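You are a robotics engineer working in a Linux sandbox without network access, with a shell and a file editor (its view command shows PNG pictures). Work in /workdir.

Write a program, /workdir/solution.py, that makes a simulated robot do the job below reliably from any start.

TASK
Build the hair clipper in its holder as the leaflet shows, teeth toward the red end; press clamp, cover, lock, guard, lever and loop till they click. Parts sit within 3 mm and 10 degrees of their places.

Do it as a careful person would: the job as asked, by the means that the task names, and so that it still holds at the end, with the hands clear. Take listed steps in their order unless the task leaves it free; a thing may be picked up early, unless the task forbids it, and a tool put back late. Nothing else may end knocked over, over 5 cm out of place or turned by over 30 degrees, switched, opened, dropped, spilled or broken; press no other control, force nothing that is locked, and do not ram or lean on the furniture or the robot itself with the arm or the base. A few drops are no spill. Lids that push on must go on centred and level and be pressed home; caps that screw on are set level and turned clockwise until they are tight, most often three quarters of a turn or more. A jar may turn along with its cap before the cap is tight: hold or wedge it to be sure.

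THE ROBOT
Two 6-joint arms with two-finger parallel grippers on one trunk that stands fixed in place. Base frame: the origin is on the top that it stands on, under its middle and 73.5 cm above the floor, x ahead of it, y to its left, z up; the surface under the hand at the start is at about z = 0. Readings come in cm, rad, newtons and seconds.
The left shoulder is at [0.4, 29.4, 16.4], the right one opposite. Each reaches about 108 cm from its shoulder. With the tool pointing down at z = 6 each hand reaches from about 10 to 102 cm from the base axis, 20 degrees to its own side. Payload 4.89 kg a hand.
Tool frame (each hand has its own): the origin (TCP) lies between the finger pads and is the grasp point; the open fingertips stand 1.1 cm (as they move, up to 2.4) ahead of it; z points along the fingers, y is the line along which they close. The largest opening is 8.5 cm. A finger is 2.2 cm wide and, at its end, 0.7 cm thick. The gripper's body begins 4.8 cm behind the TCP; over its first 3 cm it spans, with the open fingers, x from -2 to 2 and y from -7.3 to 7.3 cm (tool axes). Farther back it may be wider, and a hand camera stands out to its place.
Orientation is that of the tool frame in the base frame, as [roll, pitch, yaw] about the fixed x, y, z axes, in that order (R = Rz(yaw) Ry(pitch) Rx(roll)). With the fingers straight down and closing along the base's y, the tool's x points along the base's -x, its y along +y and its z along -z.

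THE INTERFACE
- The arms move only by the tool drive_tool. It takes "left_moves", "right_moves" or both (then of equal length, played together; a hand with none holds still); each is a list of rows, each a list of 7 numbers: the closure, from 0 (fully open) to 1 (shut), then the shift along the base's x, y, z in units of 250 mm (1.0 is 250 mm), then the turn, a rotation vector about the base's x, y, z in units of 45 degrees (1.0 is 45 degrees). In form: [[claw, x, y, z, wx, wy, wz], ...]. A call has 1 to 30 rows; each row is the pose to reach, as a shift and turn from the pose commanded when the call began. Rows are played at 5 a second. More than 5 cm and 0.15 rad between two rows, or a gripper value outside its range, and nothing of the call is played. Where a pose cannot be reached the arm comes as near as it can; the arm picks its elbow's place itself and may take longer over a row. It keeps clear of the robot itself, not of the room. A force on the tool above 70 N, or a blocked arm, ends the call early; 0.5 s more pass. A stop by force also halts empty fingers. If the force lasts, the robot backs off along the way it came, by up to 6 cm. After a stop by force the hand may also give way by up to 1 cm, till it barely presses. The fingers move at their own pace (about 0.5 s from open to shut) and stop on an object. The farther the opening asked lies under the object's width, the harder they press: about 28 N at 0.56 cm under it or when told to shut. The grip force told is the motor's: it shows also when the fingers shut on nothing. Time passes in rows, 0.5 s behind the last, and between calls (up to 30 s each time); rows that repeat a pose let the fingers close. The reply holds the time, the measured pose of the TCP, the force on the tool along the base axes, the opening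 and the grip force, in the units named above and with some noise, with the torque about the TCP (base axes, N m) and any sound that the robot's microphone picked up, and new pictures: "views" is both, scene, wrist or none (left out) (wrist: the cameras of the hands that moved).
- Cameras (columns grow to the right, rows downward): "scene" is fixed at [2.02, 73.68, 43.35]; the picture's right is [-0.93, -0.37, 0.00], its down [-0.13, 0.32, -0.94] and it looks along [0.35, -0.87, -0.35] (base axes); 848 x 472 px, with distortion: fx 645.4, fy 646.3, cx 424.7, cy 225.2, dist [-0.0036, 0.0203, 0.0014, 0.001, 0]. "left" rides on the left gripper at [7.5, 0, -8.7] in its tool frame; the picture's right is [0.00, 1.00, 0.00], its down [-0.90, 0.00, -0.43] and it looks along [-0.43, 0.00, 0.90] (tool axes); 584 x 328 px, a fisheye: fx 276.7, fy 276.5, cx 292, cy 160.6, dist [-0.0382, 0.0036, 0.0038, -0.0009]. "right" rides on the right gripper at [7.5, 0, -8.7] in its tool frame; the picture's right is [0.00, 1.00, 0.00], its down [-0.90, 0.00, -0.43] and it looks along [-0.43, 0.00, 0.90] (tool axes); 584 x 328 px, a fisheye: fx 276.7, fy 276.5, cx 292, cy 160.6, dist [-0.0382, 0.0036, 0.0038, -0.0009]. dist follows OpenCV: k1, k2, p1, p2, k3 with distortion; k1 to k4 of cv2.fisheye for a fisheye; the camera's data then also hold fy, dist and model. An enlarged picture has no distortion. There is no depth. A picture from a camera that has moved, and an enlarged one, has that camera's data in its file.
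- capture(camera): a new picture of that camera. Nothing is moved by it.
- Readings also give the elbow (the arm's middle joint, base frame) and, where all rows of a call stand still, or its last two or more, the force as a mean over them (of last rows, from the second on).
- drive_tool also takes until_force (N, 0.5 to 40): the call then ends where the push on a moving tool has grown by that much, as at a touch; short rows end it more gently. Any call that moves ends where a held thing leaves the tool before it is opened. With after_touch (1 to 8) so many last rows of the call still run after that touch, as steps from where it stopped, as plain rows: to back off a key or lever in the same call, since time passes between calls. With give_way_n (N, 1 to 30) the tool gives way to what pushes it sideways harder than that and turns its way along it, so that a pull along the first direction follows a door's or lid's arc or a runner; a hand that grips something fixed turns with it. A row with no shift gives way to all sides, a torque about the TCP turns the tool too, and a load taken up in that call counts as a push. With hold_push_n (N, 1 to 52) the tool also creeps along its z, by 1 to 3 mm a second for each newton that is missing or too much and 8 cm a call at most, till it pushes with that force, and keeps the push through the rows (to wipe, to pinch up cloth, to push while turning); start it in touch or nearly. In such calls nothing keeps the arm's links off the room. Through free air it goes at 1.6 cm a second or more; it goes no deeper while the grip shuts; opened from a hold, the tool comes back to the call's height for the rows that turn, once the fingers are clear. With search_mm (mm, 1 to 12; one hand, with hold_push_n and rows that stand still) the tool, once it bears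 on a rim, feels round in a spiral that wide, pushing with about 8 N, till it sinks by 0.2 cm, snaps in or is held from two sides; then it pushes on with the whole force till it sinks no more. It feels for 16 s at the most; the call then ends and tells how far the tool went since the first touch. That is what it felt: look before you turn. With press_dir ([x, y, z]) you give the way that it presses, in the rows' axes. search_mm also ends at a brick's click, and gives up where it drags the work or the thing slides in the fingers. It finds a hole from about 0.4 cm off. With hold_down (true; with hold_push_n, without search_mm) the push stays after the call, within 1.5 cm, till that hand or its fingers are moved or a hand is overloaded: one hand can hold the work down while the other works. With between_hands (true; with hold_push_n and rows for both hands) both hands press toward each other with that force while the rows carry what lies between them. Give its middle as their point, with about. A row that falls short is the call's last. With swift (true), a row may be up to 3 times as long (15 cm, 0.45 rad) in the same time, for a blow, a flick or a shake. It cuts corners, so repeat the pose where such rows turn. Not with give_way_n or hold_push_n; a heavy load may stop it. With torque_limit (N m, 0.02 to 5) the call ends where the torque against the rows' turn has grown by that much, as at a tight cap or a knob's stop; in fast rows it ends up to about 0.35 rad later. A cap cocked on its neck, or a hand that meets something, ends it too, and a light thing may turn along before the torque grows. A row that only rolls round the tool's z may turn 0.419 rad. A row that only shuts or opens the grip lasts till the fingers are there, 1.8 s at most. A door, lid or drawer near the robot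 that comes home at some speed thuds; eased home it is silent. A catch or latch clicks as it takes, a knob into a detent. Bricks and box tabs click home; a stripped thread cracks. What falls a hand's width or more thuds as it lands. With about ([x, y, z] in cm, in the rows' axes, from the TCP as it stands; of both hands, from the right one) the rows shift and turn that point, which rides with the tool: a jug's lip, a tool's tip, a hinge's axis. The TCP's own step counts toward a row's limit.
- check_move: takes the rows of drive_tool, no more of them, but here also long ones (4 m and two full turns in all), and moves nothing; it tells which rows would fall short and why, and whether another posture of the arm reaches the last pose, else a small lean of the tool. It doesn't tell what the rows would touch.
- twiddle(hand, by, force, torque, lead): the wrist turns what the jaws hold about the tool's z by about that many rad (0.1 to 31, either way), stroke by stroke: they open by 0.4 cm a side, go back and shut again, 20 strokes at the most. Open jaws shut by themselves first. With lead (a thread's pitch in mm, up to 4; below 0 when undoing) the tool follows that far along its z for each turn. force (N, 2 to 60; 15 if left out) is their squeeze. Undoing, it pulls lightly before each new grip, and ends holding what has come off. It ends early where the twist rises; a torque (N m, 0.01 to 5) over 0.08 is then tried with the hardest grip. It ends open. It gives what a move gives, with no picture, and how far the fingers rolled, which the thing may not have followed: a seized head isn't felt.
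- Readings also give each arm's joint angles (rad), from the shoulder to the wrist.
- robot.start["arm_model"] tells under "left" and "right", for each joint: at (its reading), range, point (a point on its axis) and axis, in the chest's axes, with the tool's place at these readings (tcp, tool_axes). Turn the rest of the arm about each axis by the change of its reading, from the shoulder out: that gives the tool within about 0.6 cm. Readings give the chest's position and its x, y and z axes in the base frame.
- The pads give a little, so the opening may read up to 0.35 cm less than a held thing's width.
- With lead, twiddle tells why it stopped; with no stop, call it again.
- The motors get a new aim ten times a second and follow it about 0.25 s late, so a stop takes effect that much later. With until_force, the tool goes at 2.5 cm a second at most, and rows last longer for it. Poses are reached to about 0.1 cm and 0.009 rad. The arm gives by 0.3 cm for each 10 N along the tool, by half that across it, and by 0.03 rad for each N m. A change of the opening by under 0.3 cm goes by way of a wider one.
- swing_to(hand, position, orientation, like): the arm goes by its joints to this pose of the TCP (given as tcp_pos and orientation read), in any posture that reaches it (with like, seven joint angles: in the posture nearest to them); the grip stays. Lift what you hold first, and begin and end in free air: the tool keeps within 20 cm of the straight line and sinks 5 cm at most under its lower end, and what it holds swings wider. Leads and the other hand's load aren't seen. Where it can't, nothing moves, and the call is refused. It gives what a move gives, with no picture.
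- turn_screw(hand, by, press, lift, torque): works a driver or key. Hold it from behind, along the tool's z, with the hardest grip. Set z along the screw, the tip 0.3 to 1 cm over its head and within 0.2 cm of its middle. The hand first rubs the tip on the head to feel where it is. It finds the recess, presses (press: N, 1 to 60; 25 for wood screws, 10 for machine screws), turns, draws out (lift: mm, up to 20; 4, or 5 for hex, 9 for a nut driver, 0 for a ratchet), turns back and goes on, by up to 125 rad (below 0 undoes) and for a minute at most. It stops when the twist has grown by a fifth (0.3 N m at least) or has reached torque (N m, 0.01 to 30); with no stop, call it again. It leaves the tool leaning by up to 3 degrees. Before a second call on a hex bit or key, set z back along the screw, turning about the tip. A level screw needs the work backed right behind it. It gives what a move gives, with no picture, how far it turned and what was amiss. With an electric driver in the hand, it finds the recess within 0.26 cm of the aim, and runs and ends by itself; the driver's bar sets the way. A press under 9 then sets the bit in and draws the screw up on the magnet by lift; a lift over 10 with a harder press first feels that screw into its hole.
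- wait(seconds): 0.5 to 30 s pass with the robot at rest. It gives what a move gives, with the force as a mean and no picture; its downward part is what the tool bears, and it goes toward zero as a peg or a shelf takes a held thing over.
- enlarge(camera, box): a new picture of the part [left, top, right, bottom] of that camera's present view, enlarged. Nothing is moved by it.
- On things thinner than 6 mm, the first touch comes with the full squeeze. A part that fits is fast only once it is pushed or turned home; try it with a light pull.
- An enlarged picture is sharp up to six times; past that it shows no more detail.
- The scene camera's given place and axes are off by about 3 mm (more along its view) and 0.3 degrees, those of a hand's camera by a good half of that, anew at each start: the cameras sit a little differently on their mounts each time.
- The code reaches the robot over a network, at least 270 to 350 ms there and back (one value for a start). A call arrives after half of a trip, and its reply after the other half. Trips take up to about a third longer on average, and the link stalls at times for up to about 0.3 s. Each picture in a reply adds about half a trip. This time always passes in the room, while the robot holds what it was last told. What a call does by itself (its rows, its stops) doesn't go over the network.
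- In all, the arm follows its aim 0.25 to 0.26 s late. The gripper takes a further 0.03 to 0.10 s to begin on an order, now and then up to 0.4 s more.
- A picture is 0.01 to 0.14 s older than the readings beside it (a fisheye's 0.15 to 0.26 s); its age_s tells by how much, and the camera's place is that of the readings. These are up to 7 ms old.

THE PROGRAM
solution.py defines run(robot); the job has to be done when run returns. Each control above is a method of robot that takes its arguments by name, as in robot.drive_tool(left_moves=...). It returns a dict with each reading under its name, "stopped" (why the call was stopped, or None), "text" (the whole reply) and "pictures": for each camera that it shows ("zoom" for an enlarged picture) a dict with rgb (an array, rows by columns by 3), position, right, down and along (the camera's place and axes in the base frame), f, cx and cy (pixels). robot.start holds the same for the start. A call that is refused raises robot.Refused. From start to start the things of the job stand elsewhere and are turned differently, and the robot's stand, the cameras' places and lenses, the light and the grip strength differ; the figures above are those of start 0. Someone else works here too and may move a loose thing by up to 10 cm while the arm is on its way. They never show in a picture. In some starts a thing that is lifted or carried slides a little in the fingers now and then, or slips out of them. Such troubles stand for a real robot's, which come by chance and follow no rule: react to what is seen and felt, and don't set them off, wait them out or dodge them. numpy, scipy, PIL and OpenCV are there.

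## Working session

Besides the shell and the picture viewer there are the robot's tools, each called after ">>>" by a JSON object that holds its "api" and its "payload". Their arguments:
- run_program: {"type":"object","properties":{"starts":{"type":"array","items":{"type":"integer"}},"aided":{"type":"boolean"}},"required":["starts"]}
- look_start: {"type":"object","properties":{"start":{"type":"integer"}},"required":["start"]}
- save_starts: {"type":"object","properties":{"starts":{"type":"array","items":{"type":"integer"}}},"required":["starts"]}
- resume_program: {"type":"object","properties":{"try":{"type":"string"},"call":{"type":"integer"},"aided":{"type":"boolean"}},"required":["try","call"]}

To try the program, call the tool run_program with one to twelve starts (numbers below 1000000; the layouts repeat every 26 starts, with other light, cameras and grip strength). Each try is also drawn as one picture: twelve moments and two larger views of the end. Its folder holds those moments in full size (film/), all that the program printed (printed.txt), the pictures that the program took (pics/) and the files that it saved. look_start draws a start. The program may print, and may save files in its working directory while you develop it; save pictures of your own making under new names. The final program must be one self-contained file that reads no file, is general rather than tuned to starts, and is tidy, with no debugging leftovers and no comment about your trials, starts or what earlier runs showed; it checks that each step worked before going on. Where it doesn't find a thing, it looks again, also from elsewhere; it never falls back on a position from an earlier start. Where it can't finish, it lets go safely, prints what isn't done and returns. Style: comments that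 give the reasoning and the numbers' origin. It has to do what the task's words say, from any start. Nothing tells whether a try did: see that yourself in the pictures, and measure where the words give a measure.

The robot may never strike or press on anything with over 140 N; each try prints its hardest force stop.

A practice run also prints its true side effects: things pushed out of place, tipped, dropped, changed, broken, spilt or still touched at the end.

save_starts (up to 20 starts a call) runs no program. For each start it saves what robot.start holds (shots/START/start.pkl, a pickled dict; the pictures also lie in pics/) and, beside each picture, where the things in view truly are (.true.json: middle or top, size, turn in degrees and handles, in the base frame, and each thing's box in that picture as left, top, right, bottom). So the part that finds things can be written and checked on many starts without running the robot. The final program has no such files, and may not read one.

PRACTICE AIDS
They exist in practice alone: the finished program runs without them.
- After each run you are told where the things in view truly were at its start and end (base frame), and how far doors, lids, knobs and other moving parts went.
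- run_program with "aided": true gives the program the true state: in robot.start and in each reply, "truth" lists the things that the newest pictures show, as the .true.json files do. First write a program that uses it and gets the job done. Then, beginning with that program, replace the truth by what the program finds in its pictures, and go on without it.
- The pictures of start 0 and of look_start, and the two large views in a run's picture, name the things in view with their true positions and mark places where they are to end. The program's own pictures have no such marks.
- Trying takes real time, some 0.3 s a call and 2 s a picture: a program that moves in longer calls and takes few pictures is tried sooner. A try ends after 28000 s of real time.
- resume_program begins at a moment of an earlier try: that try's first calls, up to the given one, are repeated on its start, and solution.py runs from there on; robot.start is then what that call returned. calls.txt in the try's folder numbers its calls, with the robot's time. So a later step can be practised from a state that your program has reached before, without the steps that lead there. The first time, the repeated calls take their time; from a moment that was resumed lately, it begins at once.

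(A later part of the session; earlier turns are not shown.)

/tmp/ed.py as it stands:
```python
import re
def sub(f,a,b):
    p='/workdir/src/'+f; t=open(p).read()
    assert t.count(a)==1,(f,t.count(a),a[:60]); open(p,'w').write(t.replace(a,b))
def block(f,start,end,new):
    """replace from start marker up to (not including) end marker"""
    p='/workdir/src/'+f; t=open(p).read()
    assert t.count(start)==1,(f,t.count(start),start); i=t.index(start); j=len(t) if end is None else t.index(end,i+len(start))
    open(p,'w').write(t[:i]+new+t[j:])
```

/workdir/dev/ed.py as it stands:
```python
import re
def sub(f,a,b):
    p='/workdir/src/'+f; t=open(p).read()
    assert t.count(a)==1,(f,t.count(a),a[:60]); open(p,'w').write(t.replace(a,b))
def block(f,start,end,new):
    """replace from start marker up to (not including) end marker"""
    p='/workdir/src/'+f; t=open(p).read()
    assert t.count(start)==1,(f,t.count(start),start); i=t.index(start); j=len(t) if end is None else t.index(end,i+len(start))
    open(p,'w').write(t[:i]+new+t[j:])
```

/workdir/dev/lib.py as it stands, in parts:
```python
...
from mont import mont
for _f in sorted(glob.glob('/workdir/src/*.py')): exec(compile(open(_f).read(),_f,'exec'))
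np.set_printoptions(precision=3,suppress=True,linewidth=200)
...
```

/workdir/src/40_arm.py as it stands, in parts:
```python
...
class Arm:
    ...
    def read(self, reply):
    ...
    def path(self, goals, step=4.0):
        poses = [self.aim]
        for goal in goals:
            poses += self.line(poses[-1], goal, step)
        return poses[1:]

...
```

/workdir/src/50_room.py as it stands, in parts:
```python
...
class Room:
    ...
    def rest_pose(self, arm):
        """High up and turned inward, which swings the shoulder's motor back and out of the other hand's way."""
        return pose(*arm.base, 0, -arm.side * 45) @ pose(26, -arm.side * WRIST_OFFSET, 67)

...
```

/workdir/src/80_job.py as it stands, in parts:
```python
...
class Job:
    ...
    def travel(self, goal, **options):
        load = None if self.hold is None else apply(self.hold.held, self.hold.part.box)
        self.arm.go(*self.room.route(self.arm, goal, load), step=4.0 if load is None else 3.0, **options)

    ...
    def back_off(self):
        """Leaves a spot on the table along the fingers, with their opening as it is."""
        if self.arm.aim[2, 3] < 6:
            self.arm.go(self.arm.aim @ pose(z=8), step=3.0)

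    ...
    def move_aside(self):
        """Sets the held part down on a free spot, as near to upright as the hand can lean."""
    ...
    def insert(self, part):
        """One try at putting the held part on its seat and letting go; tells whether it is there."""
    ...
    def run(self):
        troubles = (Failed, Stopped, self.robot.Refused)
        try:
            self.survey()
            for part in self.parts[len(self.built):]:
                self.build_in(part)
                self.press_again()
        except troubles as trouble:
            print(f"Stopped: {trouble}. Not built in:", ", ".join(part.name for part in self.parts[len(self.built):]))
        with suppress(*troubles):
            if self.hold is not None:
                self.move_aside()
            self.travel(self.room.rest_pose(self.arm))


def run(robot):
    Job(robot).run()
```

```bash
cd /workdir && python3 - <<'E'
import glob,sys
sys.path.insert(0,'dev')
from ed import *
fs=sorted(glob.glob('src/*.py'))
for f in fs:
    t=open(f).read().strip('\n')+'\n'
    open(f,'w').write(t+('' if f==fs[-1] else '\n\n'))
sub('80_job.py',"""        with suppress(*troubles):
            if self.hold is not None:
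                self.move_aside()
            self.travel(self.room.rest_pose(self.arm))
""","""        if self.hold is not None:
            with suppress(*troubles):
                self.move_aside()
        with suppress(*troubles):
            self.back_off()
            self.travel(self.room.rest_pose(self.arm))
""")
E
./mk hooks "D['drop']=['lock','guard','lock','guard','lever']" exp7
```

```text
(no output)
```

>>> {"api": "run_program", "payload": {"starts": [14,9], "aided": true}}

```text
start 14: the program ran to its end; ended at 1036 s after 303 calls; force stops 0; side effects: none; picture: runs/031_start14/film.png
truly, at the start (base frame, cm): open clipper shell middle [28.8, 20.7, 1.7], turned 2.0 degrees; switch slider middle [28.9, -17.7, 0.9], turned 72.0 degrees; circuit board middle [18.8, -8.1, 2.0], turned -107.0 degrees; battery pack middle [39.0, 7.1, 1.0], turned 69.0 degrees; clipper motor middle [9.6, 28.5, 0.9], turned -99.0 degrees; drive block middle [37.9, -5.8, 0.5], turned -68.0 degrees; gold comb plate middle [17.0, -13.6, 1.5], turned -107.0 degrees; steel comb plate middle [15.0, -20.1, 1.6], turned -107.0 degrees; motor clamp middle [21.4, 44.2, 0.8], turned -23.0 degrees; clipper cover middle [38.3, -34.6, 1.0], turned -121.0 degrees; plate lock middle [24.2, -28.1, 0.5], turned 161.0 degrees; grey guard comb middle [10.0, 7.9, 0.9], turned 38.0 degrees; taper lever middle [17.0, 7.5, 0.6], turned 88.0 degrees; hanging loop middle [21.4, 28.7, 0.5], turned 175.0 degrees; clipper leaflet middle [53.3, 0.4, 13.3], turned -89.0 degrees
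truly, at the end (base frame, cm): open clipper shell middle [28.8, 20.7, 1.7], turned 2.0 degrees; switch slider middle [28.9, -17.7, 0.9], turned 72.0 degrees; circuit board middle [18.8, -8.1, 2.0], turned -107.0 degrees; battery pack middle [39.0, 7.1, 1.0], turned 69.0 degrees; clipper motor middle [9.6, 28.5, 0.9], turned -99.0 degrees; drive block middle [37.9, -5.8, 0.5], turned -68.0 degrees; gold comb plate middle [17.0, -13.5, 1.5], turned -107.0 degrees; steel comb plate middle [15.0, -20.1, 1.6], turned -107.0 degrees; motor clamp middle [21.4, 44.2, 0.8], turned -23.0 degrees; clipper cover middle [38.3, -34.6, 1.0], turned -121.0 degrees; plate lock middle [36.7, -18.3, 0.7], turned -10.0 degrees; grey guard comb middle [19.7, -16.7, 1.7], turned -65.0 degrees; taper lever middle [29.4, -33.2, 0.6], turned 52.0 degrees; hanging loop middle [21.4, 28.7, 0.5], turned 175.0 degrees; ribbed rest middle [16.7, -14.5, 0.7], turned -107.0 degrees; clipper leaflet middle [53.3, 0.4, 13.3], turned -89.0 degrees
0 w 4.02 [-0.058 -0.014 -0.023  0.004  0.002  0.001] 150
  RESULT lever tilt 0 yaw err -0 pos err [-0.1  0.  -0.1] t 1034

start 9: the program ran to its end; ended at 1315 s after 410 calls; force stops 0; side effects: none; picture: runs/031_start9/film.png
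truly, at the start (base frame, cm): open clipper shell middle [40.0, 27.7, 1.7], turned 131.0 degrees; switch slider middle [28.6, 22.6, 0.9], turned 116.0 degrees; circuit board middle [34.1, -15.6, 2.0], turned -95.0 degrees; battery pack middle [20.3, 0.3, 1.0], turned 39.0 degrees; clipper motor middle [23.6, 33.1, 0.9], turned 136.0 degrees; drive block middle [22.1, -34.3, 0.5], turned -75.0 degrees; gold comb plate middle [33.6, -21.3, 1.5], turned -95.0 degrees; steel comb plate middle [33.0, -28.1, 1.6], turned -95.0 degrees; motor clamp middle [18.2, 30.5, 0.8], turned -64.0 degrees; clipper cover middle [44.6, -30.4, 1.0], turned -138.0 degrees; plate lock middle [22.0, -7.7, 0.5], turned -98.0 degrees; grey guard comb middle [14.8, -27.5, 0.9], turned 69.0 degrees; taper lever middle [43.1, 1.0, 0.6], turned 106.0 degrees; hanging loop middle [45.9, 7.0, 0.5], turned 159.0 degrees; clipper leaflet middle [60.4, 3.2, 13.3], turned -87.0 degrees; ribbed rest middle [33.5, -22.3, 0.7], turned -95.0 degrees
truly, at the end (base frame, cm): open clipper shell middle [40.0, 27.7, 1.7], turned 131.0 degrees; switch slider middle [28.6, 22.6, 0.9], turned 116.0 degrees; circuit board middle [32.1, -15.8, 1.0], turned -97.0 degrees; battery pack middle [20.4, 1.0, 1.0], turned 39.0 degrees; clipper motor middle [23.6, 33.1, 0.9], turned 136.0 degrees; drive block middle [22.2, -34.5, 0.5], turned -77.0 degrees; gold comb plate middle [33.9, -21.9, 1.5], turned -97.0 degrees; steel comb plate middle [33.1, -28.6, 1.6], turned -97.0 degrees; motor clamp middle [18.2, 30.5, 0.8], turned -64.0 degrees; clipper cover middle [44.6, -30.4, 1.0], turned -138.0 degrees; plate lock middle [35.1, 20.9, 0.5], turned 133.0 degrees; grey guard comb middle [21.5, -33.7, 1.0], turned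 102.0 degrees; taper lever middle [29.9, -17.2, 0.6], turned 89.0 degrees; hanging loop middle [45.9, 7.0, 0.5], turned 159.0 degrees; ribbed rest middle [33.8, -22.9, 0.7], turned -97.0 degrees; clipper leaflet middle [60.4, 3.2, 13.3], turned -87.0 degrees
0 w 4.01 [-0.068  0.028  0.247  0.     0.002 -0.002] 160
  RESULT lever tilt 0 yaw err -0 pos err [-0.2  0.1 -0.1] t 1312
```

```bash
cd /workdir && dev/dl 031_start14 130 | head -90; echo; dev/dl 031_start9 130 | head -120
```

```text
== lock t 148 call 38
 DROPPED at [ 42. -18.] [ 0. 50. 0.] t 194 call 58
 search at [37.9, -17.8, 0.5] err [-0. 0.] 0 tilt 0 est 0
 recognise True q [0.79 0.79 0.78] at [37.9, -17.8, 0.5] err [0. 0.1] 0 tilt 0 est 0
 grasp ('left', False, 0, 0) w 3.4
 RESULT lock tilt 0 yaw err 0 pos err [ 0. -0.1 -0. ] t 220
== guard t 223 call 73
 DROPPED at [ 24. -24.] [ 0. 50. 0.] t 260 call 92
 search at [19.7, -16.7, 1.7] err [-0.2 0.5] 173 tilt 160 est 179
 choose ('right', False, 180, 150) 576
 recognise False q [0.27 0.27 0.27] truth [19.7, -16.7, 1.7] yaw -65.0 tilt 160
 search at [19.7, -16.7, 1.7] err [-0.5 0.4] 174 tilt 160 est 179
 choose ('left', False, 180, 150) 576
 recognise False q [0.24 0.24 0.24] truth [19.7, -16.7, 1.7] yaw -65.0 tilt 160
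 search at [19.7, -16.7, 1.7] err [-19.7 14.3] -15 tilt 160 est 90
 choose None 576
 [665 155] right hand out of reach, approached as far as the arm can: row 28 (row 28:  the robot's body; short by 1.4 cm and 0.07 
 STOPPED at [-4.8 -7. 58.4] goals [[34.0, -38.5, 58.5], [30.0, -24.0, 58.5], [-14.0, -2.4, 58.5], [-14.0, -2.4, 34.0]] ght hand di
 RESULT guard FAILED it is nowhere to be seen {'name': 'grey guard comb', 'centre': [19.7, -16.7, 1.7], 'size': [3.5, 5.3, 1.7], '
== lock t 761 call 171
 DROPPED at [ 42. -18.] [ 0. 65. 0.] t 815 call 186
 [817 187] left hand out of reach, approached as far as the arm can: row 6 (row 6:  the robot's body; short by 0.8 cm and 0.122 ra
 STOPPED at [ 41.5 -18. 12.8] goals [[42.0, -18.0, 11.0], [42.0, -18.0, 11.0], [36.0, -18.0, 34.0], [36.0, -18.0, 34.0]] eft hand 
 [819 189] left hand out of reach, approached as far as the arm can: row 3 (row 3:  the robot's body; short by 0.5 cm and 0.052 ra
 STOPPED at [ 41.5 -18. 12.8] goals [[41.5, -18.0, 12.8], [41.5, -18.0, 12.8], [25.0, 8.0, 50.0], [25.0, 8.0, 50.0]] eft hand did 
 [821 190] left hand out of reach, approached as far as the arm can: row 3 (row 3:  the robot's body; short by 0.5 cm and 0.052 ra
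 STOPPED at [ 41.5 -18. 12.8] goals [[41.5, -18.0, 12.8], [41.5, -18.0, 12.8], [25.0, 8.0, 50.0], [25.0, 8.0, 50.0]] eft hand did 
 [822 191] left hand out of reach, approached as far as the arm can: row 3 (row 3:  the robot's body; short by 0.5 cm and 0.052 ra
 STOPPED at [ 41.5 -18. 12.8] goals [[41.5, -18.0, 12.8], [41.5, -18.0, 12.8], [25.0, 8.0, 50.0], [25.0, 8.0, 50.0]] eft hand did 
 [824 192] left hand out of reach, approached as far as the arm can: row 3 (row 3:  the robot's body; short by 0.5 cm and 0.052 ra
 STOPPED at [ 41.5 -18. 12.8] goals [[41.5, -18.0, 12.8], [41.5, -18.0, 12.8], [25.0, 8.0, 50.0], [25.0, 8.0, 50.0]] eft hand did 
 [825 193] left hand out of reach, approached as far as the arm can: row 3 (row 3:  the robot's body; short by 0.5 cm and 0.052 ra
 STOPPED at [ 41.5 -18. 12.8] goals [[41.5, -18.0, 12.8], [41.5, -18.0, 12.8], [25.0, 8.0, 50.0], [25.0, 8.0, 50.0]] eft hand did 
 [827 194] left hand out of reach, approached as far as the arm can: row 3 (row 3:  the robot's body; short by 0.5 cm and 0.052 ra
 STOPPED at [ 41.5 -18. 12.8] goals [[41.5, -18.0, 12.8], [41.5, -18.0, 12.8], [25.0, 8.0, 50.0], [25.0, 8.0, 50.0]] eft hand did 
 [828 195] left hand out of reach, approached as far as the arm can: row 3 (row 3:  the robot's body; short by 0.5 cm and 0.052 ra
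 STOPPED at [ 41.5 -18. 12.8] goals [[41.5, -18.0, 12.8], [41.5, -18.0, 12.8], [25.0, 8.0, 50.0], [25.0, 8.0, 50.0]] eft hand did 
 [830 196] left hand out of reach, approached as far as the arm can: row 3 (row 3:  the robot's body; short by 0.5 cm and 0.052 ra
 STOPPED at [ 41.5 -18. 12.8] goals [[41.5, -18.0, 12.8], [41.5, -18.0, 12.8], [25.0, 8.0, 50.0], [25.0, 8.0, 50.0]] eft hand did 
 [831 197] left hand out of reach, approached as far as the arm can: row 3 (row 3:  the robot's body; short by 0.5 cm and 0.052 ra
 STOPPED at [ 41.5 -18. 12.8] goals [[41.5, -18.0, 12.8], [41.5, -18.0, 12.8], [25.0, 8.0, 50.0], [25.0, 8.0, 50.0]] eft hand did 
 [833 198] left hand out of reach, approached as far as the arm can: row 3 (row 3:  the robot's body; short by 0.5 cm and 0.052 ra
 STOPPED at [ 41.5 -18. 12.8] goals [[41.5, -18.0, 12.8], [41.5, -18.0, 12.8], [25.0, 8.0, 50.0], [25.0, 8.0, 50.0]] eft hand did 
 [834 199] left hand out of reach, approached as far as the arm can: row 3 (row 3:  the robot's body; short by 0.5 cm and 0.052 ra
 STOPPED at [ 41.5 -18. 12.8] goals [[41.5, -18.0, 12.8], [41.5, -18.0, 12.8], [25.0, 8.0, 50.0], [25.0, 8.0, 50.0]] eft hand did 
 [836 200] left hand out of reach, approached as far as the arm can: row 3 (row 3:  the robot's body; short by 0.5 cm and 0.052 ra
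 STOPPED at [ 41.5 -18. 12.8] goals [[41.5, -18.0, 12.8], [41.5, -18.0, 12.8], [25.0, 8.0, 50.0], [25.0, 8.0, 50.0]] eft hand did 
 [838 201] left hand out of reach, approached as far as the arm can: row 3 (row 3:  the robot's body; short by 0.5 cm and 0.052 ra
 STOPPED at [ 41.5 -18. 12.8] goals [[41.5, -18.0, 12.8], [41.5, -18.0, 12.8], [25.0, 8.0, 50.0], [25.0, 8.0, 50.0]] eft hand did 
 [839 202] left hand out of reach, approached as far as the arm can: row 3 (row 3:  the robot's body; short by 0.5 cm and 0.052 ra
 STOPPED at [ 41.5 -18. 12.8] goals [[41.5, -18.0, 12.8], [41.5, -18.0, 12.8], [25.0, 8.0, 50.0], [25.0, 8.0, 50.0]] eft hand did 
 [841 203] left hand out of reach, approached as far as the arm can: row 3 (row 3:  the robot's body; short by 0.5 cm and 0.052 ra
 STOPPED at [ 41.5 -18. 12.8] goals [[41.5, -18.0, 12.8], [41.5, -18.0, 12.8], [25.0, 8.0, 50.0], [25.0, 8.0, 50.0]] eft hand did 
 [842 204] left hand out of reach, approached as far as the arm can: row 3 (row 3:  the robot's body; short by 0.5 cm and 0.052 ra
 STOPPED at [ 41.5 -18. 12.8] goals [[41.5, -18.0, 12.8], [41.5, -18.0, 12.8], [25.0, 8.0, 50.0], [25.0, 8.0, 50.0]] eft hand did 
 RESULT lock FAILED [36.7, -18.4, 0.7] 90
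== guard t 842 call 204
 RESULT guard no first grip
== lever t 867 call 220
 DROPPED at [ 42. -16.] [-65. 0. 0.] t 900 call 237
 search at [36.2, -22.0, 0.5] err [-0. 0.] 180 tilt 177 est 177
 choose ('left', True, 180, 150) 576
 recognise True q [0.73 0.73 0.73] at [36.2, -22.0, 0.5] err [0.1 0.1] -180 tilt 177 est 177
 grasp ('left', True, 180, 150) w 1.77 False False
 search at [36.3, -22.0, 0.5] err [-0.1 -0. ] 180 tilt 177 est 177
 choose ('right', False, 0, 150) 576
 recognise True q [0.73 0.73 0.73] at [36.3, -22.0, 0.5] err [-0.1 -0. ] -180 tilt 177 est 177
 grasp ('right', False, 0, 150) w 4.08
 moved aside [ 30.9 -25.2 2.1] lean 60 t 976 call 273
 choose ('right', False, 0, 60) 576
 recognise True q [0.7 0.7 0.7] at [32.3, -26.2, 0.6] err [-0. -0.] -4 tilt 90 est 90
 grasp ('right', False, 0, 60) w 4.01
 moved aside [ 27.9 -31.3 2.1] lean 60 t 1014 call 290
 recognise True q [0.81 0.81 0.8 ] at [29.3, -33.2, 0.6] err [ 0. -0.] -0 tilt 0 est 0
 grasp ('right', False, 0, 0) w 4.02
 RESULT lever tilt 0 yaw err -0 pos err [-0.1 0. -0.1] t 1034

== lock t 161 call 38
 DROPPED at [ 22. -14.] [ 0. 50. 0.] t 198 call 57
 search at [20.0, -19.4, 0.5] err [-0. -0.1] 0 tilt 180 est 90
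 choose ('right', False, 180, -30) 1152
 recognise True q [0.81 0.81 0.81] at [20.0, -19.4, 0.5] err [-0. 0.] 0 tilt 180 est 180
 choose ('right', False, 0, -120) 1152
 grasp ('right', False, 0, -120) w 3.37
 moved aside [ 23.8 -13.4 2.6] lean 30 t 340 call 91
 choose ('right', False, 0, -30) 1152
 recognise True q [0.66 0.66 0.66] at [23.0, -12.0, 0.7] err [-0. -0.] 1 tilt 90 est 90
 grasp ('right', False, 0, -30) w 3.38
 moved aside [ 17.6 -10.4 2.6] lean 30 t 382 call 109
 recognise True q [0.72 0.72 0.72] at [17.1, -9.3, 0.5] err [ 0. -0.1] -0 tilt 0 est 0
 grasp ('right', False, 0, 0) w 3.37
 RESULT lock tilt 0 yaw err -0 pos err [ 0. -0. -0.] t 414
== guard t 416 call 124
 DROPPED at [ 22. -22.] [50. 0. 0.] t 463 call 144
 search at [19.3, -19.8, 0.9] err [-0.4 0.1] -0 tilt 0 est 0
 recognise True q [0.7 0.7 0.7] at [19.3, -19.8, 0.9] err [-0. -0.1] -0 tilt 0 est 0
 grasp ('left', False, 0, 0) w 5.27
 RESULT guard tilt 0 yaw err -1 pos err [-0. -0.1 -0. ] t 496
== lock t 498 call 159
 DROPPED at [22. 14.] [65. 0. 0.] t 529 call 177
 search at [19.8, 11.1, 0.5] err [0. 0.1] -0 tilt 180 est 180
 choose ('right', True, 0, -120) 1152
 recognise True q [0.87 0.87 0.87] at [19.8, 11.1, 0.5] err [-0.1 0. ] -0 tilt 180 est 180
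 grasp ('right', True, 0, -120) w 1.39
 moved aside [24.8 16.8 3.6] lean 30 t 691 call 211
 choose ('left', True, 0, -30) 1152
 recognise True q [0.82 0.82 0.81] at [26.0, 17.9, 1.7] err [0. 0.1] 1 tilt 90 est 90
 grasp ('left', True, 0, -30) w 1.38
 moved aside [34.3 20.2 2.6] lean 30 t 742 call 234
 recognise True q [0.7 0.7 0.7] at [35.1, 21.0, 0.5] err [ 0.1 -0. ] 1 tilt 0 est 0
 grasp ('left', False, 0, 0) w 3.41
 RESULT lock tilt 0 yaw err 0 pos err [-0.1 0. -0. ] t 769
== guard t 771 call 248
 DROPPED at [ 22. -20.] [ 0. 50. 0.] t 810 call 265
 search at [21.5, -33.7, 1.0] err [ 0. -0.] 1 tilt 0 est 0
 recognise True q [0.64 0.64 0.64] at [21.5, -33.7, 1.0] err [-0. 0.] -0 tilt 0 est 0
 grasp ('left', False, 0, 0) w 5.32
 RESULT guard tilt 1 yaw err -0 pos err [ 0. 0. -0.1] t 974
== lever t 976 call 298
 DROPPED at [ 22. -14.] [65. 0. 0.] t 1006 call 315
 search at [30.8, -17.3, 0.6] err [-0. -0.] 0 tilt 0 est 0
 choose ('right', True, 0, -15) 576
 recognise True q [0.79 0.79 0.53] at [30.8, -17.3, 0.6] err [-0. 0.1] -0 tilt 0 est 0
 grasp ('right', True, 0, -15) w 1.78 False False
 search at [30.2, -17.3, 0.6] err [0.1 0. ] 1 tilt 0 est 0
 choose ('right', True, 0, -30) 576
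 recognise True q [0.73 0.73 0.51] at [30.2, -17.3, 0.6] err [-0. 0.1] 0 tilt 0 est 0
 grasp ('right', True, 0, -30) w 1.75 False False
 search at [30.2, -17.3, 0.6] err [ 0. -0.] 1 tilt 0 est 0
 choose ('right', True, 180, 30) 576
 recognise True q [0.82 0.82 0.82] at [30.2, -17.3, 0.6] err [ 0. -0.] 0 tilt 0 est 0
 grasp ('right', True, 180, 30) w 1.83 False False
 search at [30.2, -17.3, 0.6] err [0. 0.] 0 tilt 0 est 0
 choose ('left', True, 0, -30) 576
 recognise True q [0.73 0.73 0.52] at [30.2, -17.3, 0.6] err [-0. 0.1] -0 tilt 0 est 0
 grasp ('left', True, 0, -30) w 1.83 False False
 search at [30.2, -17.3, 0.6] err [-0. -0.] 0 tilt 0 est 0
 choose ('left', True, 180, 30) 576
 recognise True q [0.83 0.83 0.57] at [30.2, -17.3, 0.6] err [-0. -0.] -0 tilt 0 est 0
 grasp ('left', True, 180, 30) w 1.77 False False
 search at [30.0, -17.3, 0.6] err [-0. 0.1] 1 tilt 0 est 0
 recognise True q [0.79 0.79 0.75] at [30.0, -17.3, 0.6] err [-0.1 0.1] 1 tilt 0 est 0
 grasp ('left', False, 0, 0) w 4.01
 RESULT lever tilt 0 yaw err -0 pos err [-0.2 0.1 -0.1] t 1312
```

```bash
cd /workdir && grep -n "" runs/031_start14/log.txt | sed -n '18,42p' | cut -c1-420; cat dev/hooks.py
```

```text
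18:  recognise False q [0.27 0.27 0.27] truth [19.7, -16.7, 1.7] yaw -65.0 tilt 160
19:  search at [19.7, -16.7, 1.7] err [-0.5  0.4] 174 tilt 160 est 179
20:  choose ('left', False, 180, 150) 576
21:  recognise False q [0.24 0.24 0.24] truth [19.7, -16.7, 1.7] yaw -65.0 tilt 160
22:  search at [19.7, -16.7, 1.7] err [-19.7  14.3] -15 tilt 160 est 90
23:  choose None 576
24:      [665 155] right hand out of reach, approached as far as the arm can: row 28 (row 28: the arm would meet the robot's body; short by 1.4 cm and 0.07 rad) [0.2, 0.1, 0.1] 8.52
25:  STOPPED at [-4.8 -7.  58.4] goals [[34.0, -38.5, 58.5], [30.0, -24.0, 58.5], [-14.0, -2.4, 58.5], [-14.0, -2.4, 34.0]] ght hand did not get where it should: out of reach
26:  RESULT guard FAILED it is nowhere to be seen {'name': 'grey guard comb', 'centre': [19.7, -16.7, 1.7], 'size': [3.5, 5.3, 1.7], 'yaw': -65.0, 'tilt': 160, 'foot_top_z': [-0.1, 3.5]}
27:== lock t 761 call 171
28:  recognise True q [0.79 0.79 0.79] at [37.8, -17.7, 0.5] err [0. 0.] 1 tilt 0 est 0
29:  grasp ('left', False, 180, 0) w 3.41 [ 0.036  0.077  0.027 -0.001  0.005 -0.002] 137
30:  DROPPED at [ 42. -18.] [ 0. 65.  0.] t 815 call 186
31:      [817 187] left hand out of reach, approached as far as the arm can: row 6 (row 6: the arm would meet the robot's body; short by 0.8 cm and 0.122 rad) [0.1, -0.6, -0.4] 8.52
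32:  STOPPED at [ 41.5 -18.   12.8] goals [[42.0, -18.0, 11.0], [42.0, -18.0, 11.0], [36.0, -18.0, 34.0], [36.0, -18.0, 34.0]] eft hand did not get where it should: out of reach
33:      [819 189] left hand out of reach, approached as far as the arm can: row 3 (row 3: the arm would meet the robot's body; short by 0.5 cm and 0.052 rad) [0.2, 0.4, 0.2] 8.52
34:  STOPPED at [ 41.5 -18.   12.8] goals [[41.5, -18.0, 12.8], [41.5, -18.0, 12.8], [25.0, 8.0, 50.0], [25.0, 8.0, 50.0]] eft hand did not get where it should: out of reach
35:      [821 190] left hand out of reach, approached as far as the arm can: row 3 (row 3: the arm would meet the robot's body; short by 0.5 cm and 0.052 rad) [-0.5, -0.2, -0.2] 8.52
36:  STOPPED at [ 41.5 -18.   12.8] goals [[41.5, -18.0, 12.8], [41.5, -18.0, 12.8], [25.0, 8.0, 50.0], [25.0, 8.0, 50.0]] eft hand did not get where it should: out of reach
37:      [822 191] left hand out of reach, approached as far as the arm can: row 3 (row 3: the arm would meet the robot's body; short by 0.5 cm and 0.052 rad) [0.0, 0.2, 0.0] 8.52
38:  STOPPED at [ 41.5 -18.   12.8] goals [[41.5, -18.0, 12.8], [41.5, -18.0, 12.8], [25.0, 8.0, 50.0], [25.0, 8.0, 50.0]] eft hand did not get where it should: out of reach
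39:      [824 192] left hand out of reach, approached as far as the arm can: row 3 (row 3: the arm would meet the robot's body; short by 0.5 cm and 0.052 rad) [0.5, 0.0, -0.4] 8.52
40:  STOPPED at [ 41.5 -18.   12.8] goals [[41.5, -18.0, 12.8], [41.5, -18.0, 12.8], [25.0, 8.0, 50.0], [25.0, 8.0, 50.0]] eft hand did not get where it should: out of reach
41:      [825 193] left hand out of reach, approached as far as the arm can: row 3 (row 3: the arm would meet the robot's body; short by 0.5 cm and 0.052 rad) [-0.3, 0.2, -1.0] 8.52
42:  STOPPED at [ 41.5 -18.   12.8] goals [[41.5, -18.0, 12.8], [41.5, -18.0, 12.8], [25.0, 8.0, 50.0], [25.0, 8.0, 50.0]] eft hand did not get where it should: out of reach
import pickle, time, json, sys, os
np.set_printoptions(precision=3,suppress=True,linewidth=200)
NAMES={'shell':'open clipper shell','slider':'switch slider','board':'circuit board','motor':'clipper motor','battery':'battery pack','clamp':'motor clamp','cover':'clipper cover','block':'drive block','gold plate':'gold comb plate','steel plate':'steel comb plate','lock':'plate lock','guard':'grey guard comb','lever':'taper lever','loop':'hanging loop'}
D=dict(n=0,part='-',view=None,items=[],truth={},t=0,resume=None,calls=0)
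def save(name,v,**extra):
    d=dict(png=cv2.imencode('.png',v.rgb)[1],f=v.focal[0],fy=v.focal[1],cx=v.centre[0],cy=v.centre[1],camera=v.camera,**extra)
    if v.fisheye is not None: d.update(model='fisheye',dist=v.fisheye)
    pickle.dump(d,open(name+'.pkl','wb'))
def flush():
    v=D['view']
    if v is None: return
    im=v.rgb[...,::-1].copy(); items=list({id(m):(m,T,h,q) for m,T,h,q in sorted(D['items'],key=lambda i:i[3])}.values())
    for (m,T,h,q),col in zip(items,[(255,0,255),(0,255,0),(0,255,255),(255,255,0)]*9):
        _,uv,_=v.edges_of(m,T,h)
        for p in uv[v.inside(uv)]: cv2.circle(im,tuple(np.round(p*16).astype(int).tolist()),12,col,-1,cv2.LINE_AA,4)
    cv2.putText(im,v.tag+' '+' '.join('%.2f'%i[3] for i in items),(4,20),0,.6,(0,255,255),1); cv2.imwrite(v.tag+'.jpg',im)
    save(v.tag,v,items=[(getattr(m,'name',''),T,q) for m,T,h,q in items],**v.extra); D.update(view=None,items=[])
_view_of=Arm.view_of
def view_of(self,picture):
    flush(); v=_view_of(self,picture); D['n']+=1; f=sys._getframe(2)
    while f.f_code.co_name in('close_view','site_view','look_at','look'): f=f.f_back
    v.tag='%03d_%s_%s'%(D['n'],D['part'].replace(' ','-'),f.f_code.co_name); D['view']=v
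    v.extra=dict(hand=self.pose.copy(),width=self.width,truth=dict(D['truth']),arm=self.name); return v
Arm.view_of=view_of
_fit=fit
def fit(view,shape,start,spread,hiders=(),*a,**k):
    T,q=_fit(view,shape,start,spread,hiders,*a,**k)
    if view is D['view']: D['items'].append((shape,T,list(hiders),q))
    return T,q
class Proxy:
    def __init__(s,r): s.r=r; s.start=r.start; s.Refused=r.Refused; s.note(r.start)
    def note(s,rep):
        for t in rep.get('truth') or []: D['truth'][t['name']]=t
        D['t']=rep.get('time',D['t'])
    def __getattr__(s,name):
        def call(**k):
            rep=getattr(s.r,name)(**k); s.note(rep); D['calls']+=1
            extra=[l for l in rep['text'].split('\n') if l and not l.startswith(('stops so far','hardest press','left_','right_','chest','time','picture','head pan')) and 'joints allow' not in l]
            if name not in('enlarge','capture') and extra and not(name=='check_move' and 'fall short' not in rep['text']):
                a='left' if 'left_moves' in k or k.get('hand')=='left' else 'right'
                print('      [%.0f %d]'%(D['t'],D['calls']),' '.join(extra).replace('; the commanded pose is now the measured one','').replace("the force on the tool changed by as much as was asked; the commanded pose now lies on the row's line, as far along as the tool got",'TOUCH')[:330],rep.get(a+'_wrist_force'),rep.get(a+'_width'))
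            return rep
        return call
_init=Job.__init__
def init(self,robot):
    if D['resume']:
        st=pickle.load(open(D['resume'],'rb')); px=Proxy(robot); now=px.start; px.start=st['start']; _init(self,px)
        for a,(aim,op,mount) in zip(self.arms,st['arms']): a.read(now); a.aim,a.opening,a.mount=aim,op,mount
        self.arm=self.arms[st['arm']]; self.room.leaflets,self.room.right,self.room.front=st['leaflets']; self.holder_at=st['H']; self.shell_in_holder=st['S']
        self.built=self.parts[:st['built']]; self.lying={p:st['lying'][p.name] for p in self.parts if p.name in st['lying']}; D['calls']=st['calls']
        self.rest={p:st['rest'][p.name] for p in self.parts if p.name in st.get('rest',{})}; self.survey=lambda:None
    else: _init(self,Proxy(robot))
    for p in self.parts: p.shape.name=p.name
    self.holder.name='holder'
Job.__init__=init
_build_in=Job.build_in
def build_in(self,part):
    D['part']=part.name; print('==',part.name,'t %.0f call %d'%(D['t'],D['calls']),'cpu %.0f'%time.process_time())
    pickle.dump(dict(start=self.robot.start,arms=[(a.aim,a.opening,a.mount) for a in self.arms],arm=self.arms.index(self.arm),leaflets=(self.room.leaflets,self.room.right,self.room.front),H=self.holder_at,S=self.shell_in_holder,
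        built=len(self.built),lying={p.name:T for p,T in self.lying.items()},calls=D['calls'],more={},rest={p.name:T for p,T in self.rest.items()}),open('state_%s.pkl'%part.name.replace(' ','-'),'wb'))
    try: return _build_in(self,part)
    finally:
        flush(); t=D['truth'].get(NAMES[part.name])
        if t: print('  truth in seat',(apply(inv(self.seat_of(part)),t['centre'])-part.shape.middle).round(2),'yaw %.0f'%wrap(t['yaw']-yaw_of(self.seat_of(part))),'tilt',t['tilt'],t['foot_top_z'])
Job.build_in=build_in
def wrapm(cls,name,show):
    f=getattr(cls,name)
    def g(self,*a,**k):
        r=f(self,*a,**k); show(self,r,*a); return r
    setattr(cls,name,g)
wrapm(Job,'calibrate',lambda s,r:print('  mount',s.arm.name,untwist(s.arm.mount)*[1,1,1,1e3,1e3,1e3],'holder',s.holder_at[:3,3],yaw_of(s.holder_at)))
wrapm(Job,'grasp',lambda s,r,p,h:print('  grasp',h.key,'w',s.arm.width,r and untwist(inv(h.hand(s.arm.pose@h.held@inv(h.turn)))@s.arm.pose),r and len(h.imprint.points)))
_inf=Job.in_fingers
def in_fingers(s,v):
    h=s.hold.held; s.hold.imprint.name='imprint'; r=_inf(s,v); c=pose(*apply(h,s.hold.part.shape.middle))
    print('  in fingers',r,untwist(inv(c)@s.hold.held@inv(h)@c).round(2),'q0 %.2f max %.2f'%(D['items'][0][3],max(i[3] for i in D['items'])),'w',s.arm.width); return r
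Job.in_fingers=in_fingers
def show_choose(s,r,p):
    if r is None or not r.direct: print('  choose',r and r.key,len(s.holds))
wrapm(Job,'choose',show_choose)
def show_seated(s,r,p):
    it=[i for i in D['items'] if i[0] is p.shape][-6:]
    print('  seated',r,np.round([i[3] for i in it],2),'shell',untwist(s.shell_in_holder)[[0,1,5]])
wrapm(Job,'seated',show_seated)
wrapm(Job,'lower',lambda s,r,p,g:print('  lower',r,'off',(inv(s.holder_at)[:3,:3]@(s.arm.pose-g)[:3,3]).round(2),'F',s.arm.force,'w',s.arm.width))
wrapm(Job,'recognise',lambda s,r,p:print('  recognise',r,'q',np.round(sorted([i[3] for i in D['items']])[::-1][:3],2),err(s,p)))
wrapm(Job,'search',lambda s,r,p:print('  search',err(s,p)))
wrapm(Job,'move_aside',lambda s,r:print('  moved aside',s.arm.pose[:3,3].round(1),'lean %.0f'%np.degrees(np.arccos(s.arm.pose[2,2])),'t %.0f call %d'%(D['t'],D['calls'])))
wrapm(Job,'survey',lambda s,r:print('  survey',[(T[:2,3].round(1).tolist(),round(yaw_of(T))) for T in s.room.leaflets],[(t['centre'][:2],t['yaw']) for n,t in D['truth'].items() if 'leaflet' in n],'right',s.room.right,'missing',[p.name for p in s.parts if p not in s.lying]))
def err(s,p):
    t=D['truth'].get(NAMES[p.name])
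    if not t: return ''
    if p not in s.lying: return 'truth %s yaw %s tilt %s'%(t['centre'],t['yaw'],t['tilt'])
    return 'at %s err %s %.0f tilt %s est %.0f'%(t['centre'],(apply(s.lying[p],p.shape.middle)-t['centre'])[:2].round(1),wrap(yaw_of(s.lying[p])-t['yaw'],360/p.fold),t['tilt'],np.degrees(np.arccos(min(1,s.lying[p][2,2]))))
_run=Job.run
def jrun(self):
    import io,contextlib,traceback
    log=open('log.txt','w',buffering=1)
    with contextlib.redirect_stdout(log):
        try: _run(self)
        except Exception: traceback.print_exc(file=log)
        flush()
    print(len(self.built),open('log.txt').read()[-120:] if len(self.built)<14 else 'all')
Job.run=jrun

_go=Arm.go
def go(self,*g,**k):
    try: return _go(self,*g,**k)
    except Stopped as e:
        print('  STOPPED at',self.pose[:3,3].round(1),'goals',[x[:3,3].round(1).tolist() for x in g],str(e)[-50:]); raise
Arm.go=go
```

View /workdir/runs/031_start14/film.png

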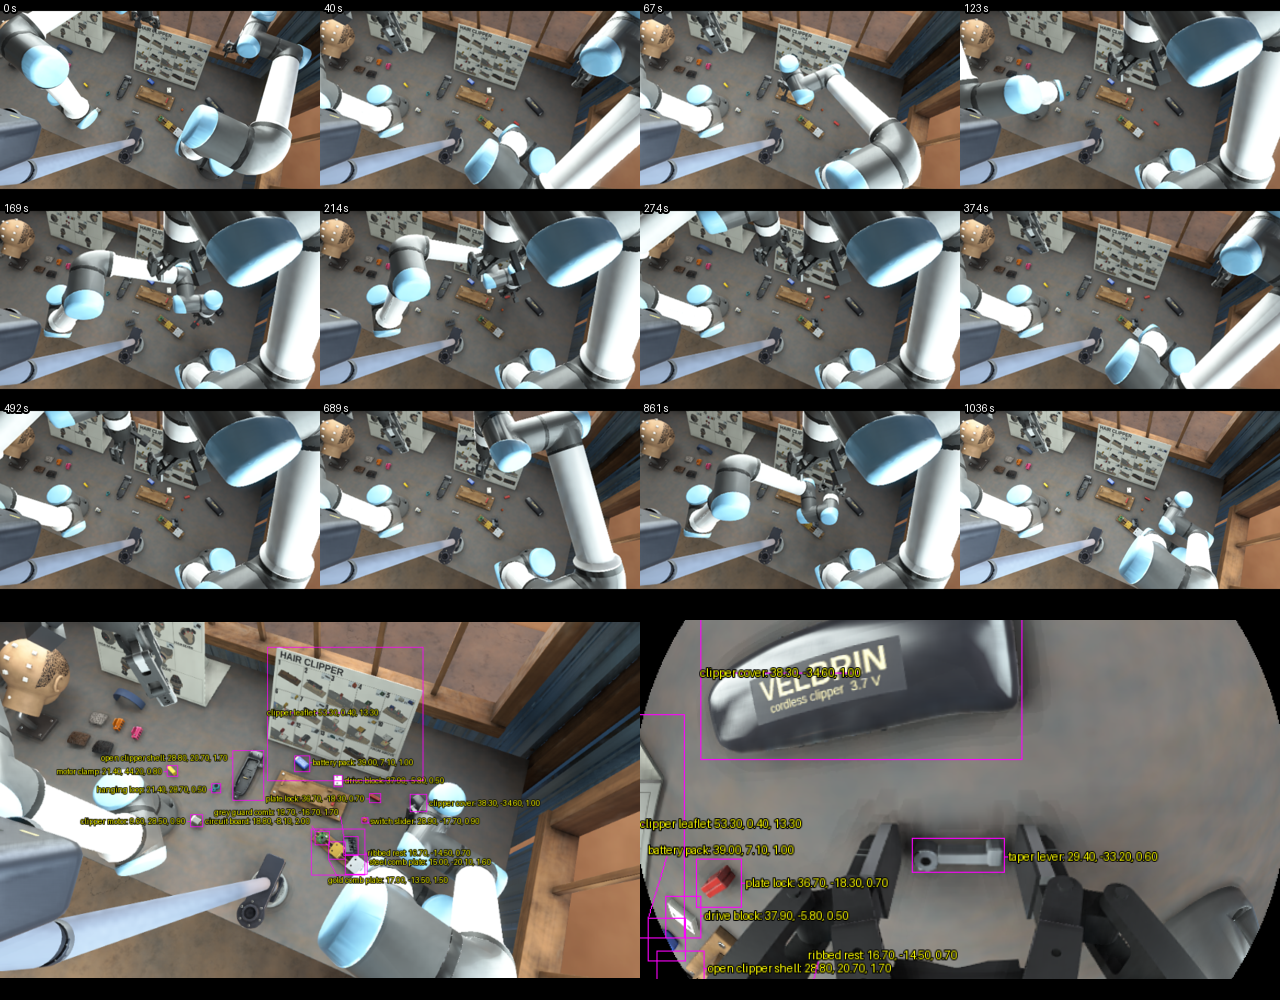

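```bash
cd /workdir && for f in runs/*/log.txt runs/*/printed.txt; do if grep -q "left the tool\|no longer" $f; then echo "#### $f"; awk '/^== /{h=$0} /left the tool/{print h; print; c=4; next} c>0{print; c--}' $f | sed 's/  */ /g' | cut -c1-200; fi; done 2>/dev/null | head -150
```

```text
#### runs/017_start2/log.txt
== battery t 296 call 131 cpu 57
 [344 162] stopped in row 11 (left hand): the held thing left the tool [0.8, -0.2, 0.3] 1.81
 search at [36.9, 0.8, 1.3] err [ 0.9 -0.1] -179 tilt 90
 recognise True q [0.43 0.4 0.33] at [36.9, 0.8, 1.3] err [ 0.2 -0.1] 180 tilt 90
 grasp ('right', True, 0, 0) w 4.83 [-0.013 0.068 -0.007 -0.004 -0.001 0. ]
 [420 188] stopped in row 10 (right hand): TOUCH [0.3, 0.6, -0.1] 4.83
#### runs/019_start12/log.txt
== lock t 578 call 305 cpu 63
 [666 360] stopped in row 12 (left hand): the held thing left the tool [0.0, -0.2, 0.1] 2.62
 STOPPED at [ 34.8 -14.9 3.9] goals [[34.9, -4.8, 11.2], [35.0, -13.8, 11.2], [34.9, -14.9, 3.9]] e tool; the commanded pose is now the measured one
 search at [34.2, -14.4, 0.9] err [0.1 0.1] 0 tilt 12
 recognise True q [0.61 0.61 0.54] at [34.2, -14.4, 0.9] err [-0.1 0.1] 5 tilt 12
 grasp ('left', False, 0, 0) w 3.63 [ 0.008 0.037 -0.108 0.007 -0.003 -0.006]
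#### runs/019_start16/log.txt
== board t 236 call 86 cpu 51
 [248 94] stopped in row 2 (left hand): the held thing left the tool [0.5, -0.5, -0.1] 2.58
 grasp ('left', False, 0, 0) w 4.35 None
 recognise True q [0.83 0.31 0.28] at [29.9, -18.0, 2.0] err [ 0.1 -0. ] -0 tilt 0
 grasp ('left', False, 0, 0) w 4.41 None
 recognise True q [0.83 0.31 0.31] at [29.9, -17.9, 2.0] err [ 0.1 -0.1] 0 tilt 0
#### runs/022_start5/log.txt

 [314 149] stopped in row 2 (left hand): the held thing left the tool [-2.4, 0.3, 5.7] 2.43
 STOPPED at [40.8 9.1 2.6] goals [[40.7, 9.1, 2.6]] a part slipped out of the left hand
 a part slipped out of the left hand
board ('left', False, 0, 0) level 0.0 d -0.25 zerr 0.09 0.50 w 2.28 F [-1.17 1.79 13. ] after lift 2.43 q 0.75
 recognise True q [0.78 0.78 0.66] at [41.6, -5.4, 1.5] err [-0. -0.] 0 tilt 0 est 0

 [375 188] stopped in row 2 (left hand): the held thing left the tool [0.1, 0.1, -0.3] 3.13
 STOPPED at [ 34.8 -14.6 2.8] goals [[35.0, -14.6, 2.9]] a part slipped out of the left hand
 a part slipped out of the left hand
gold plate ('left', False, 0, 0) level 0.0 d -0.03 zerr -0.01 0.34 w 3.34 F [ 1.35 -0.06 5.67] after lift 3.13 q 0.89
gold plate ('left', False, 0, 0) level 0.0 d -0.09 zerr -0.05 0.09 w 4.04 F [-0.48 0.41 2.74] after lift 4.04 q 0.50
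#### runs/023_start19/log.txt
== shell t 146 call 36 cpu 60
 [174 50] stopped in row 8 (left hand): the held thing left the tool [0.0, 0.0, -0.2] 3.66
 STOPPED at [37.6 22.2 11.2] goals [[37.7, 23.0, 11.2], [35.0, 0.5, 11.2], [35.0, 0.5, 8.1]] a part slipped out of the left hand
 search at [36.0, 24.4, 1.7] err [ 0. -0.] -0 tilt 0 est 0
 recognise True q [0.65 0.53 0.5 ] at [36.0, 24.4, 1.7] err [0.1 0. ] -0 tilt 0 est 0
 grasp ('left', False, 0, 0) w 4.55 [-0.061 0.005 0.008 -0.001 0.004 0.006] 629
== motor t 307 call 131 cpu 77
 [328 144] stopped in row 7 (left hand): the held thing left the tool [-1.2, 0.3, -0.5] 1.6
 STOPPED at [25.4 18.4 12.1] goals [[25.2, 19.0, 12.0], [35.0, -2.0, 12.0], [35.0, -2.0, 9.0]] a part slipped out of the left hand
 search at [25.1, 19.0, 0.9] err [-0.2 -0.1] 0 tilt 0 est 81
 recognise True q [0.82 0.82 0.82] at [25.1, 19.0, 0.9] err [ 0. -0.] 1 tilt 0 est 0
 grasp ('right', False, 0, 0) w 2.29 [-0.027 -0.001 -0.013 -0.002 -0.005 -0.004] 128
#### runs/025_start18/log.txt
== loop t 657 call 313 cpu 101
 [768 357] left hand out of reach, approached as far as the arm can: row 2 (row 2: the arm would meet the robot's body; short by 1.3 cm and 0.0 rad) stopped in row 3 (left hand): the held thing left t
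 STOPPED at [18.4 39.9 3. ] goals [[16.8, 42.9, 10.7], [18.2, 27.9, 10.7], [18.2, 27.9, 4.2]] a part slipped out of the left hand
 [770 358] left hand out of reach, approached as far as the arm can: row 1 (row 1: the arm would meet the robot's body; short by 1.0 cm and 0.0 rad) [2.2, 0.5, -0.6] 8.5
 [771 359] stops so far: 1, the hardest at 70 N stopped in row 3 (left hand): the force on the tool passed its limit at 70 N (the readings are from after the stop) [0.2, -0.7, 0.6] 8.5
 STOPPED at [18.5 39.8 1.5] goals [[18.4, 39.9, 47.2], [14.2, 44.1, 47.5], [14.2, 44.1, 34.0]] stop); the commanded pose is now the measured one
#### runs/025_start23/log.txt
== battery t 340 call 155 cpu 76
 [358 165] stopped in row 8 (left hand): the held thing left the tool [-0.7, 0.4, -0.2] 1.75
 STOPPED at [56.5 22.7 12.1] goals [[58.0, 23.5, 12.0], [40.0, 12.0, 12.0], [35.1, 0.1, 12.0], [35.1, 0.1, 9.3]] a part slipped out of the left hand
 search at [56.5, 21.1, 1.3] err [-0.2 0.2] -179 tilt 90 est 90
 recognise True q [0.75 0.75 0.74] at [56.5, 21.1, 1.3] err [-0. 0.1] 0 tilt 90 est 90
 grasp ('left', True, 0, 60) w 4.79 [-0.098 -0.001 0.028 -0.002 -0.003 -0.002] 95
== battery t 340 call 155 cpu 76
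 [440 200] stopped in row 27 (left hand): the held thing left the tool [0.4, -0.4, 0.2] 1.85
 STOPPED at [38.2 6.5 12. ] goals [[43.8, 18.4, 12.0], [35.0, 0.1, 12.0], [35.0, 0.1, 9.2]] a part slipped out of the left hand
 search at [38.1, 9.9, 1.3] err [0.1 0. ] -180 tilt 90 est 90
 recognise True q [0.68 0.68 0.55] at [38.1, 9.9, 1.3] err [-0. 0.] 0 tilt 90 est 90
 [524 225] stopped in row 8 (right hand): TOUCH [0.6, 0.6, 0.6] 6.03
#### runs/025_start5/log.txt
== steel plate t 570 call 268 cpu 99
 [593 281] stopped in row 9 (left hand): the held thing left the tool [0.8, 0.0, 0.7] 3.45
 STOPPED at [ 41.6 -16.7 11. ] goals [[42.2, -12.1, 11.0], [41.1, -21.0, 11.0], [41.1, -21.0, 4.2]] a part slipped out of the left hand
 search at [42.1, -11.9, 1.6] err [0.4 0.6] -0 tilt 0 est 180
 [604 284] left hand out of reach, approached as far as the arm can: row 29 (row 29: the arm would meet the robot's body; short by 0.6 cm and 0.087 rad) [-0.6, 0.4, -0.7] 7.18
 recognise True q [1. 0.99 0.99] at [42.1, -11.9, 1.6] err [1. 0.7] -0 tilt 0 est 180
== steel plate t 570 call 268 cpu 99
 [834 362] stopped in row 10 (right hand): the held thing left the tool [0.6, 0.1, 0.4] 3.74
 STOPPED at [ 33.8 -11.8 11.2] goals [[34.9, -14.7, 11.0], [30.0, -1.0, 11.0], [30.0, -1.0, 10.2]] a part slipped out of the right hand
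 search at [35.0, -14.7, 0.2] err [ 0.1 -0.4] -180 tilt 0 est 180
 recognise True q [0.99 0.99 0.99] at [35.0, -14.7, 0.2] err [0.2 0.6] 0 tilt 0 est 180
 grasp ('right', False, 180, 150) w 5.86 False False
#### runs/027_start0/log.txt
== motor t 265 call 89
 [287 102] stopped in row 6 (left hand): the held thing left the tool [0.2, -0.3, 0.3] 1.6
 STOPPED at [43.8 -9.8 11.4] goals [[43.8, -9.9, 11.4]] a part slipped out of the left hand
 RESULT motor FAILED a part slipped out of the left hand {'name': 'clipper motor', 'centre': [43.7, -9.8, 0.9], 'size': [3.2, 2.4, 1.8], 'yaw': -28.0, 'tilt': 0, 'foot_top_z': [0.0, 1.8]}
 moved aside [46.8 -2.9 3.1] lean 0 t 297 call 106
== battery t 297 call 106
#### runs/028_start0/log.txt
== battery t 163 call 38
 [233 73] heard: thud stopped in row 13 (left hand): the held thing left the tool [0.0, 1.1, 0.4] 1.81
 STOPPED at [ 20.2 -14.8 11.9] goals [[19.9, -17.6, 12.0], [22.0, 0.0, 11.2], [22.0, 0.0, 11.0], [22.0, 0.0, 11.0]] a part slipped out of the left hand
 DROPPED at [22. 0.] [ 0. 80. 0.] t 234 call 74
 search at [20.0, -17.4, 1.0] err [-0. 0.] 2 tilt 0 est 0
 recognise True q [0.78 0.76 0.76] at [20.0, -17.4, 1.0] err [0. 0.1] 0 tilt 0 est 0
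#### runs/030_start12/log.txt
== motor t 333 call 130 cpu 92
 [357 144] stopped in row 12 (left hand): the held thing left the tool [0.4, -0.3, 0.3] 1.6
 STOPPED at [30.2 10.6 11.8] goals [[26.3, 21.0, 11.8], [35.0, -2.0, 11.8], [35.0, -2.0, 8.9]] a part slipped out of the left hand
 search at [20.4, 13.2, 0.9] err [-0. 0.1] -0 tilt 0 est 0
 recognise True q [0.76 0.76 0.76] at [20.4, 13.2, 0.9] err [-0. 0.] 0 tilt 0 est 0
 grasp ('left', False, 0, 0) w 2.28 [-0.005 0.007 -0.003 -0.005 0. -0.002] 125
== battery t 404 call 169 cpu 98
 [429 184] stopped in row 11 (left hand): the held thing left the tool [-0.5, -0.3, -0.6] 1.78
 STOPPED at [22.4 9.6 8. ] goals [[25.3, 5.5, 11.1], [25.3, 5.5, 11.9], [22.4, 9.7, 11.9], [22.4, 9.7, 7.4], [22.8, 9.2, 5.4]] a part slipped out of the left hand
 search at [22.5, 9.4, 1.0] err [0.1 0. ] 180 tilt 0 est 180
 choose ('left', True, 180, 150) 576
 recognise True q [0.62 0.62 0.62] at [22.5, 9.4, 1.0] err [0.1 0.1] -0 tilt 0 est 0
#### runs/014_start0/printed.txt
== motor t 169 call 84 cpu 9
 [202 drive_tool] the left tool went since the first touch: [0.1, 0.2, -0.44] stopped in row 3 (left hand): the held thing left the tool; the commanded pose is now the measured one [0.3, 0.5, 4.1] 2.0
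 search off [-0.178 0.14 0.396] F [0.08 1.27 6.87] w 2.0
 open off [-0.168 0.13 0.386] F [0.27 0.07 0.69] w 2.97
 seated [-0.008 0.101 0. -0.002 -0.017 0.009] 0.7045899537812473 shell [-1.231 0.049 0.001]
 truth in seat [-0.04 0.14 0.03] yaw 0 tilt 0 [3.4, 5.2]
```

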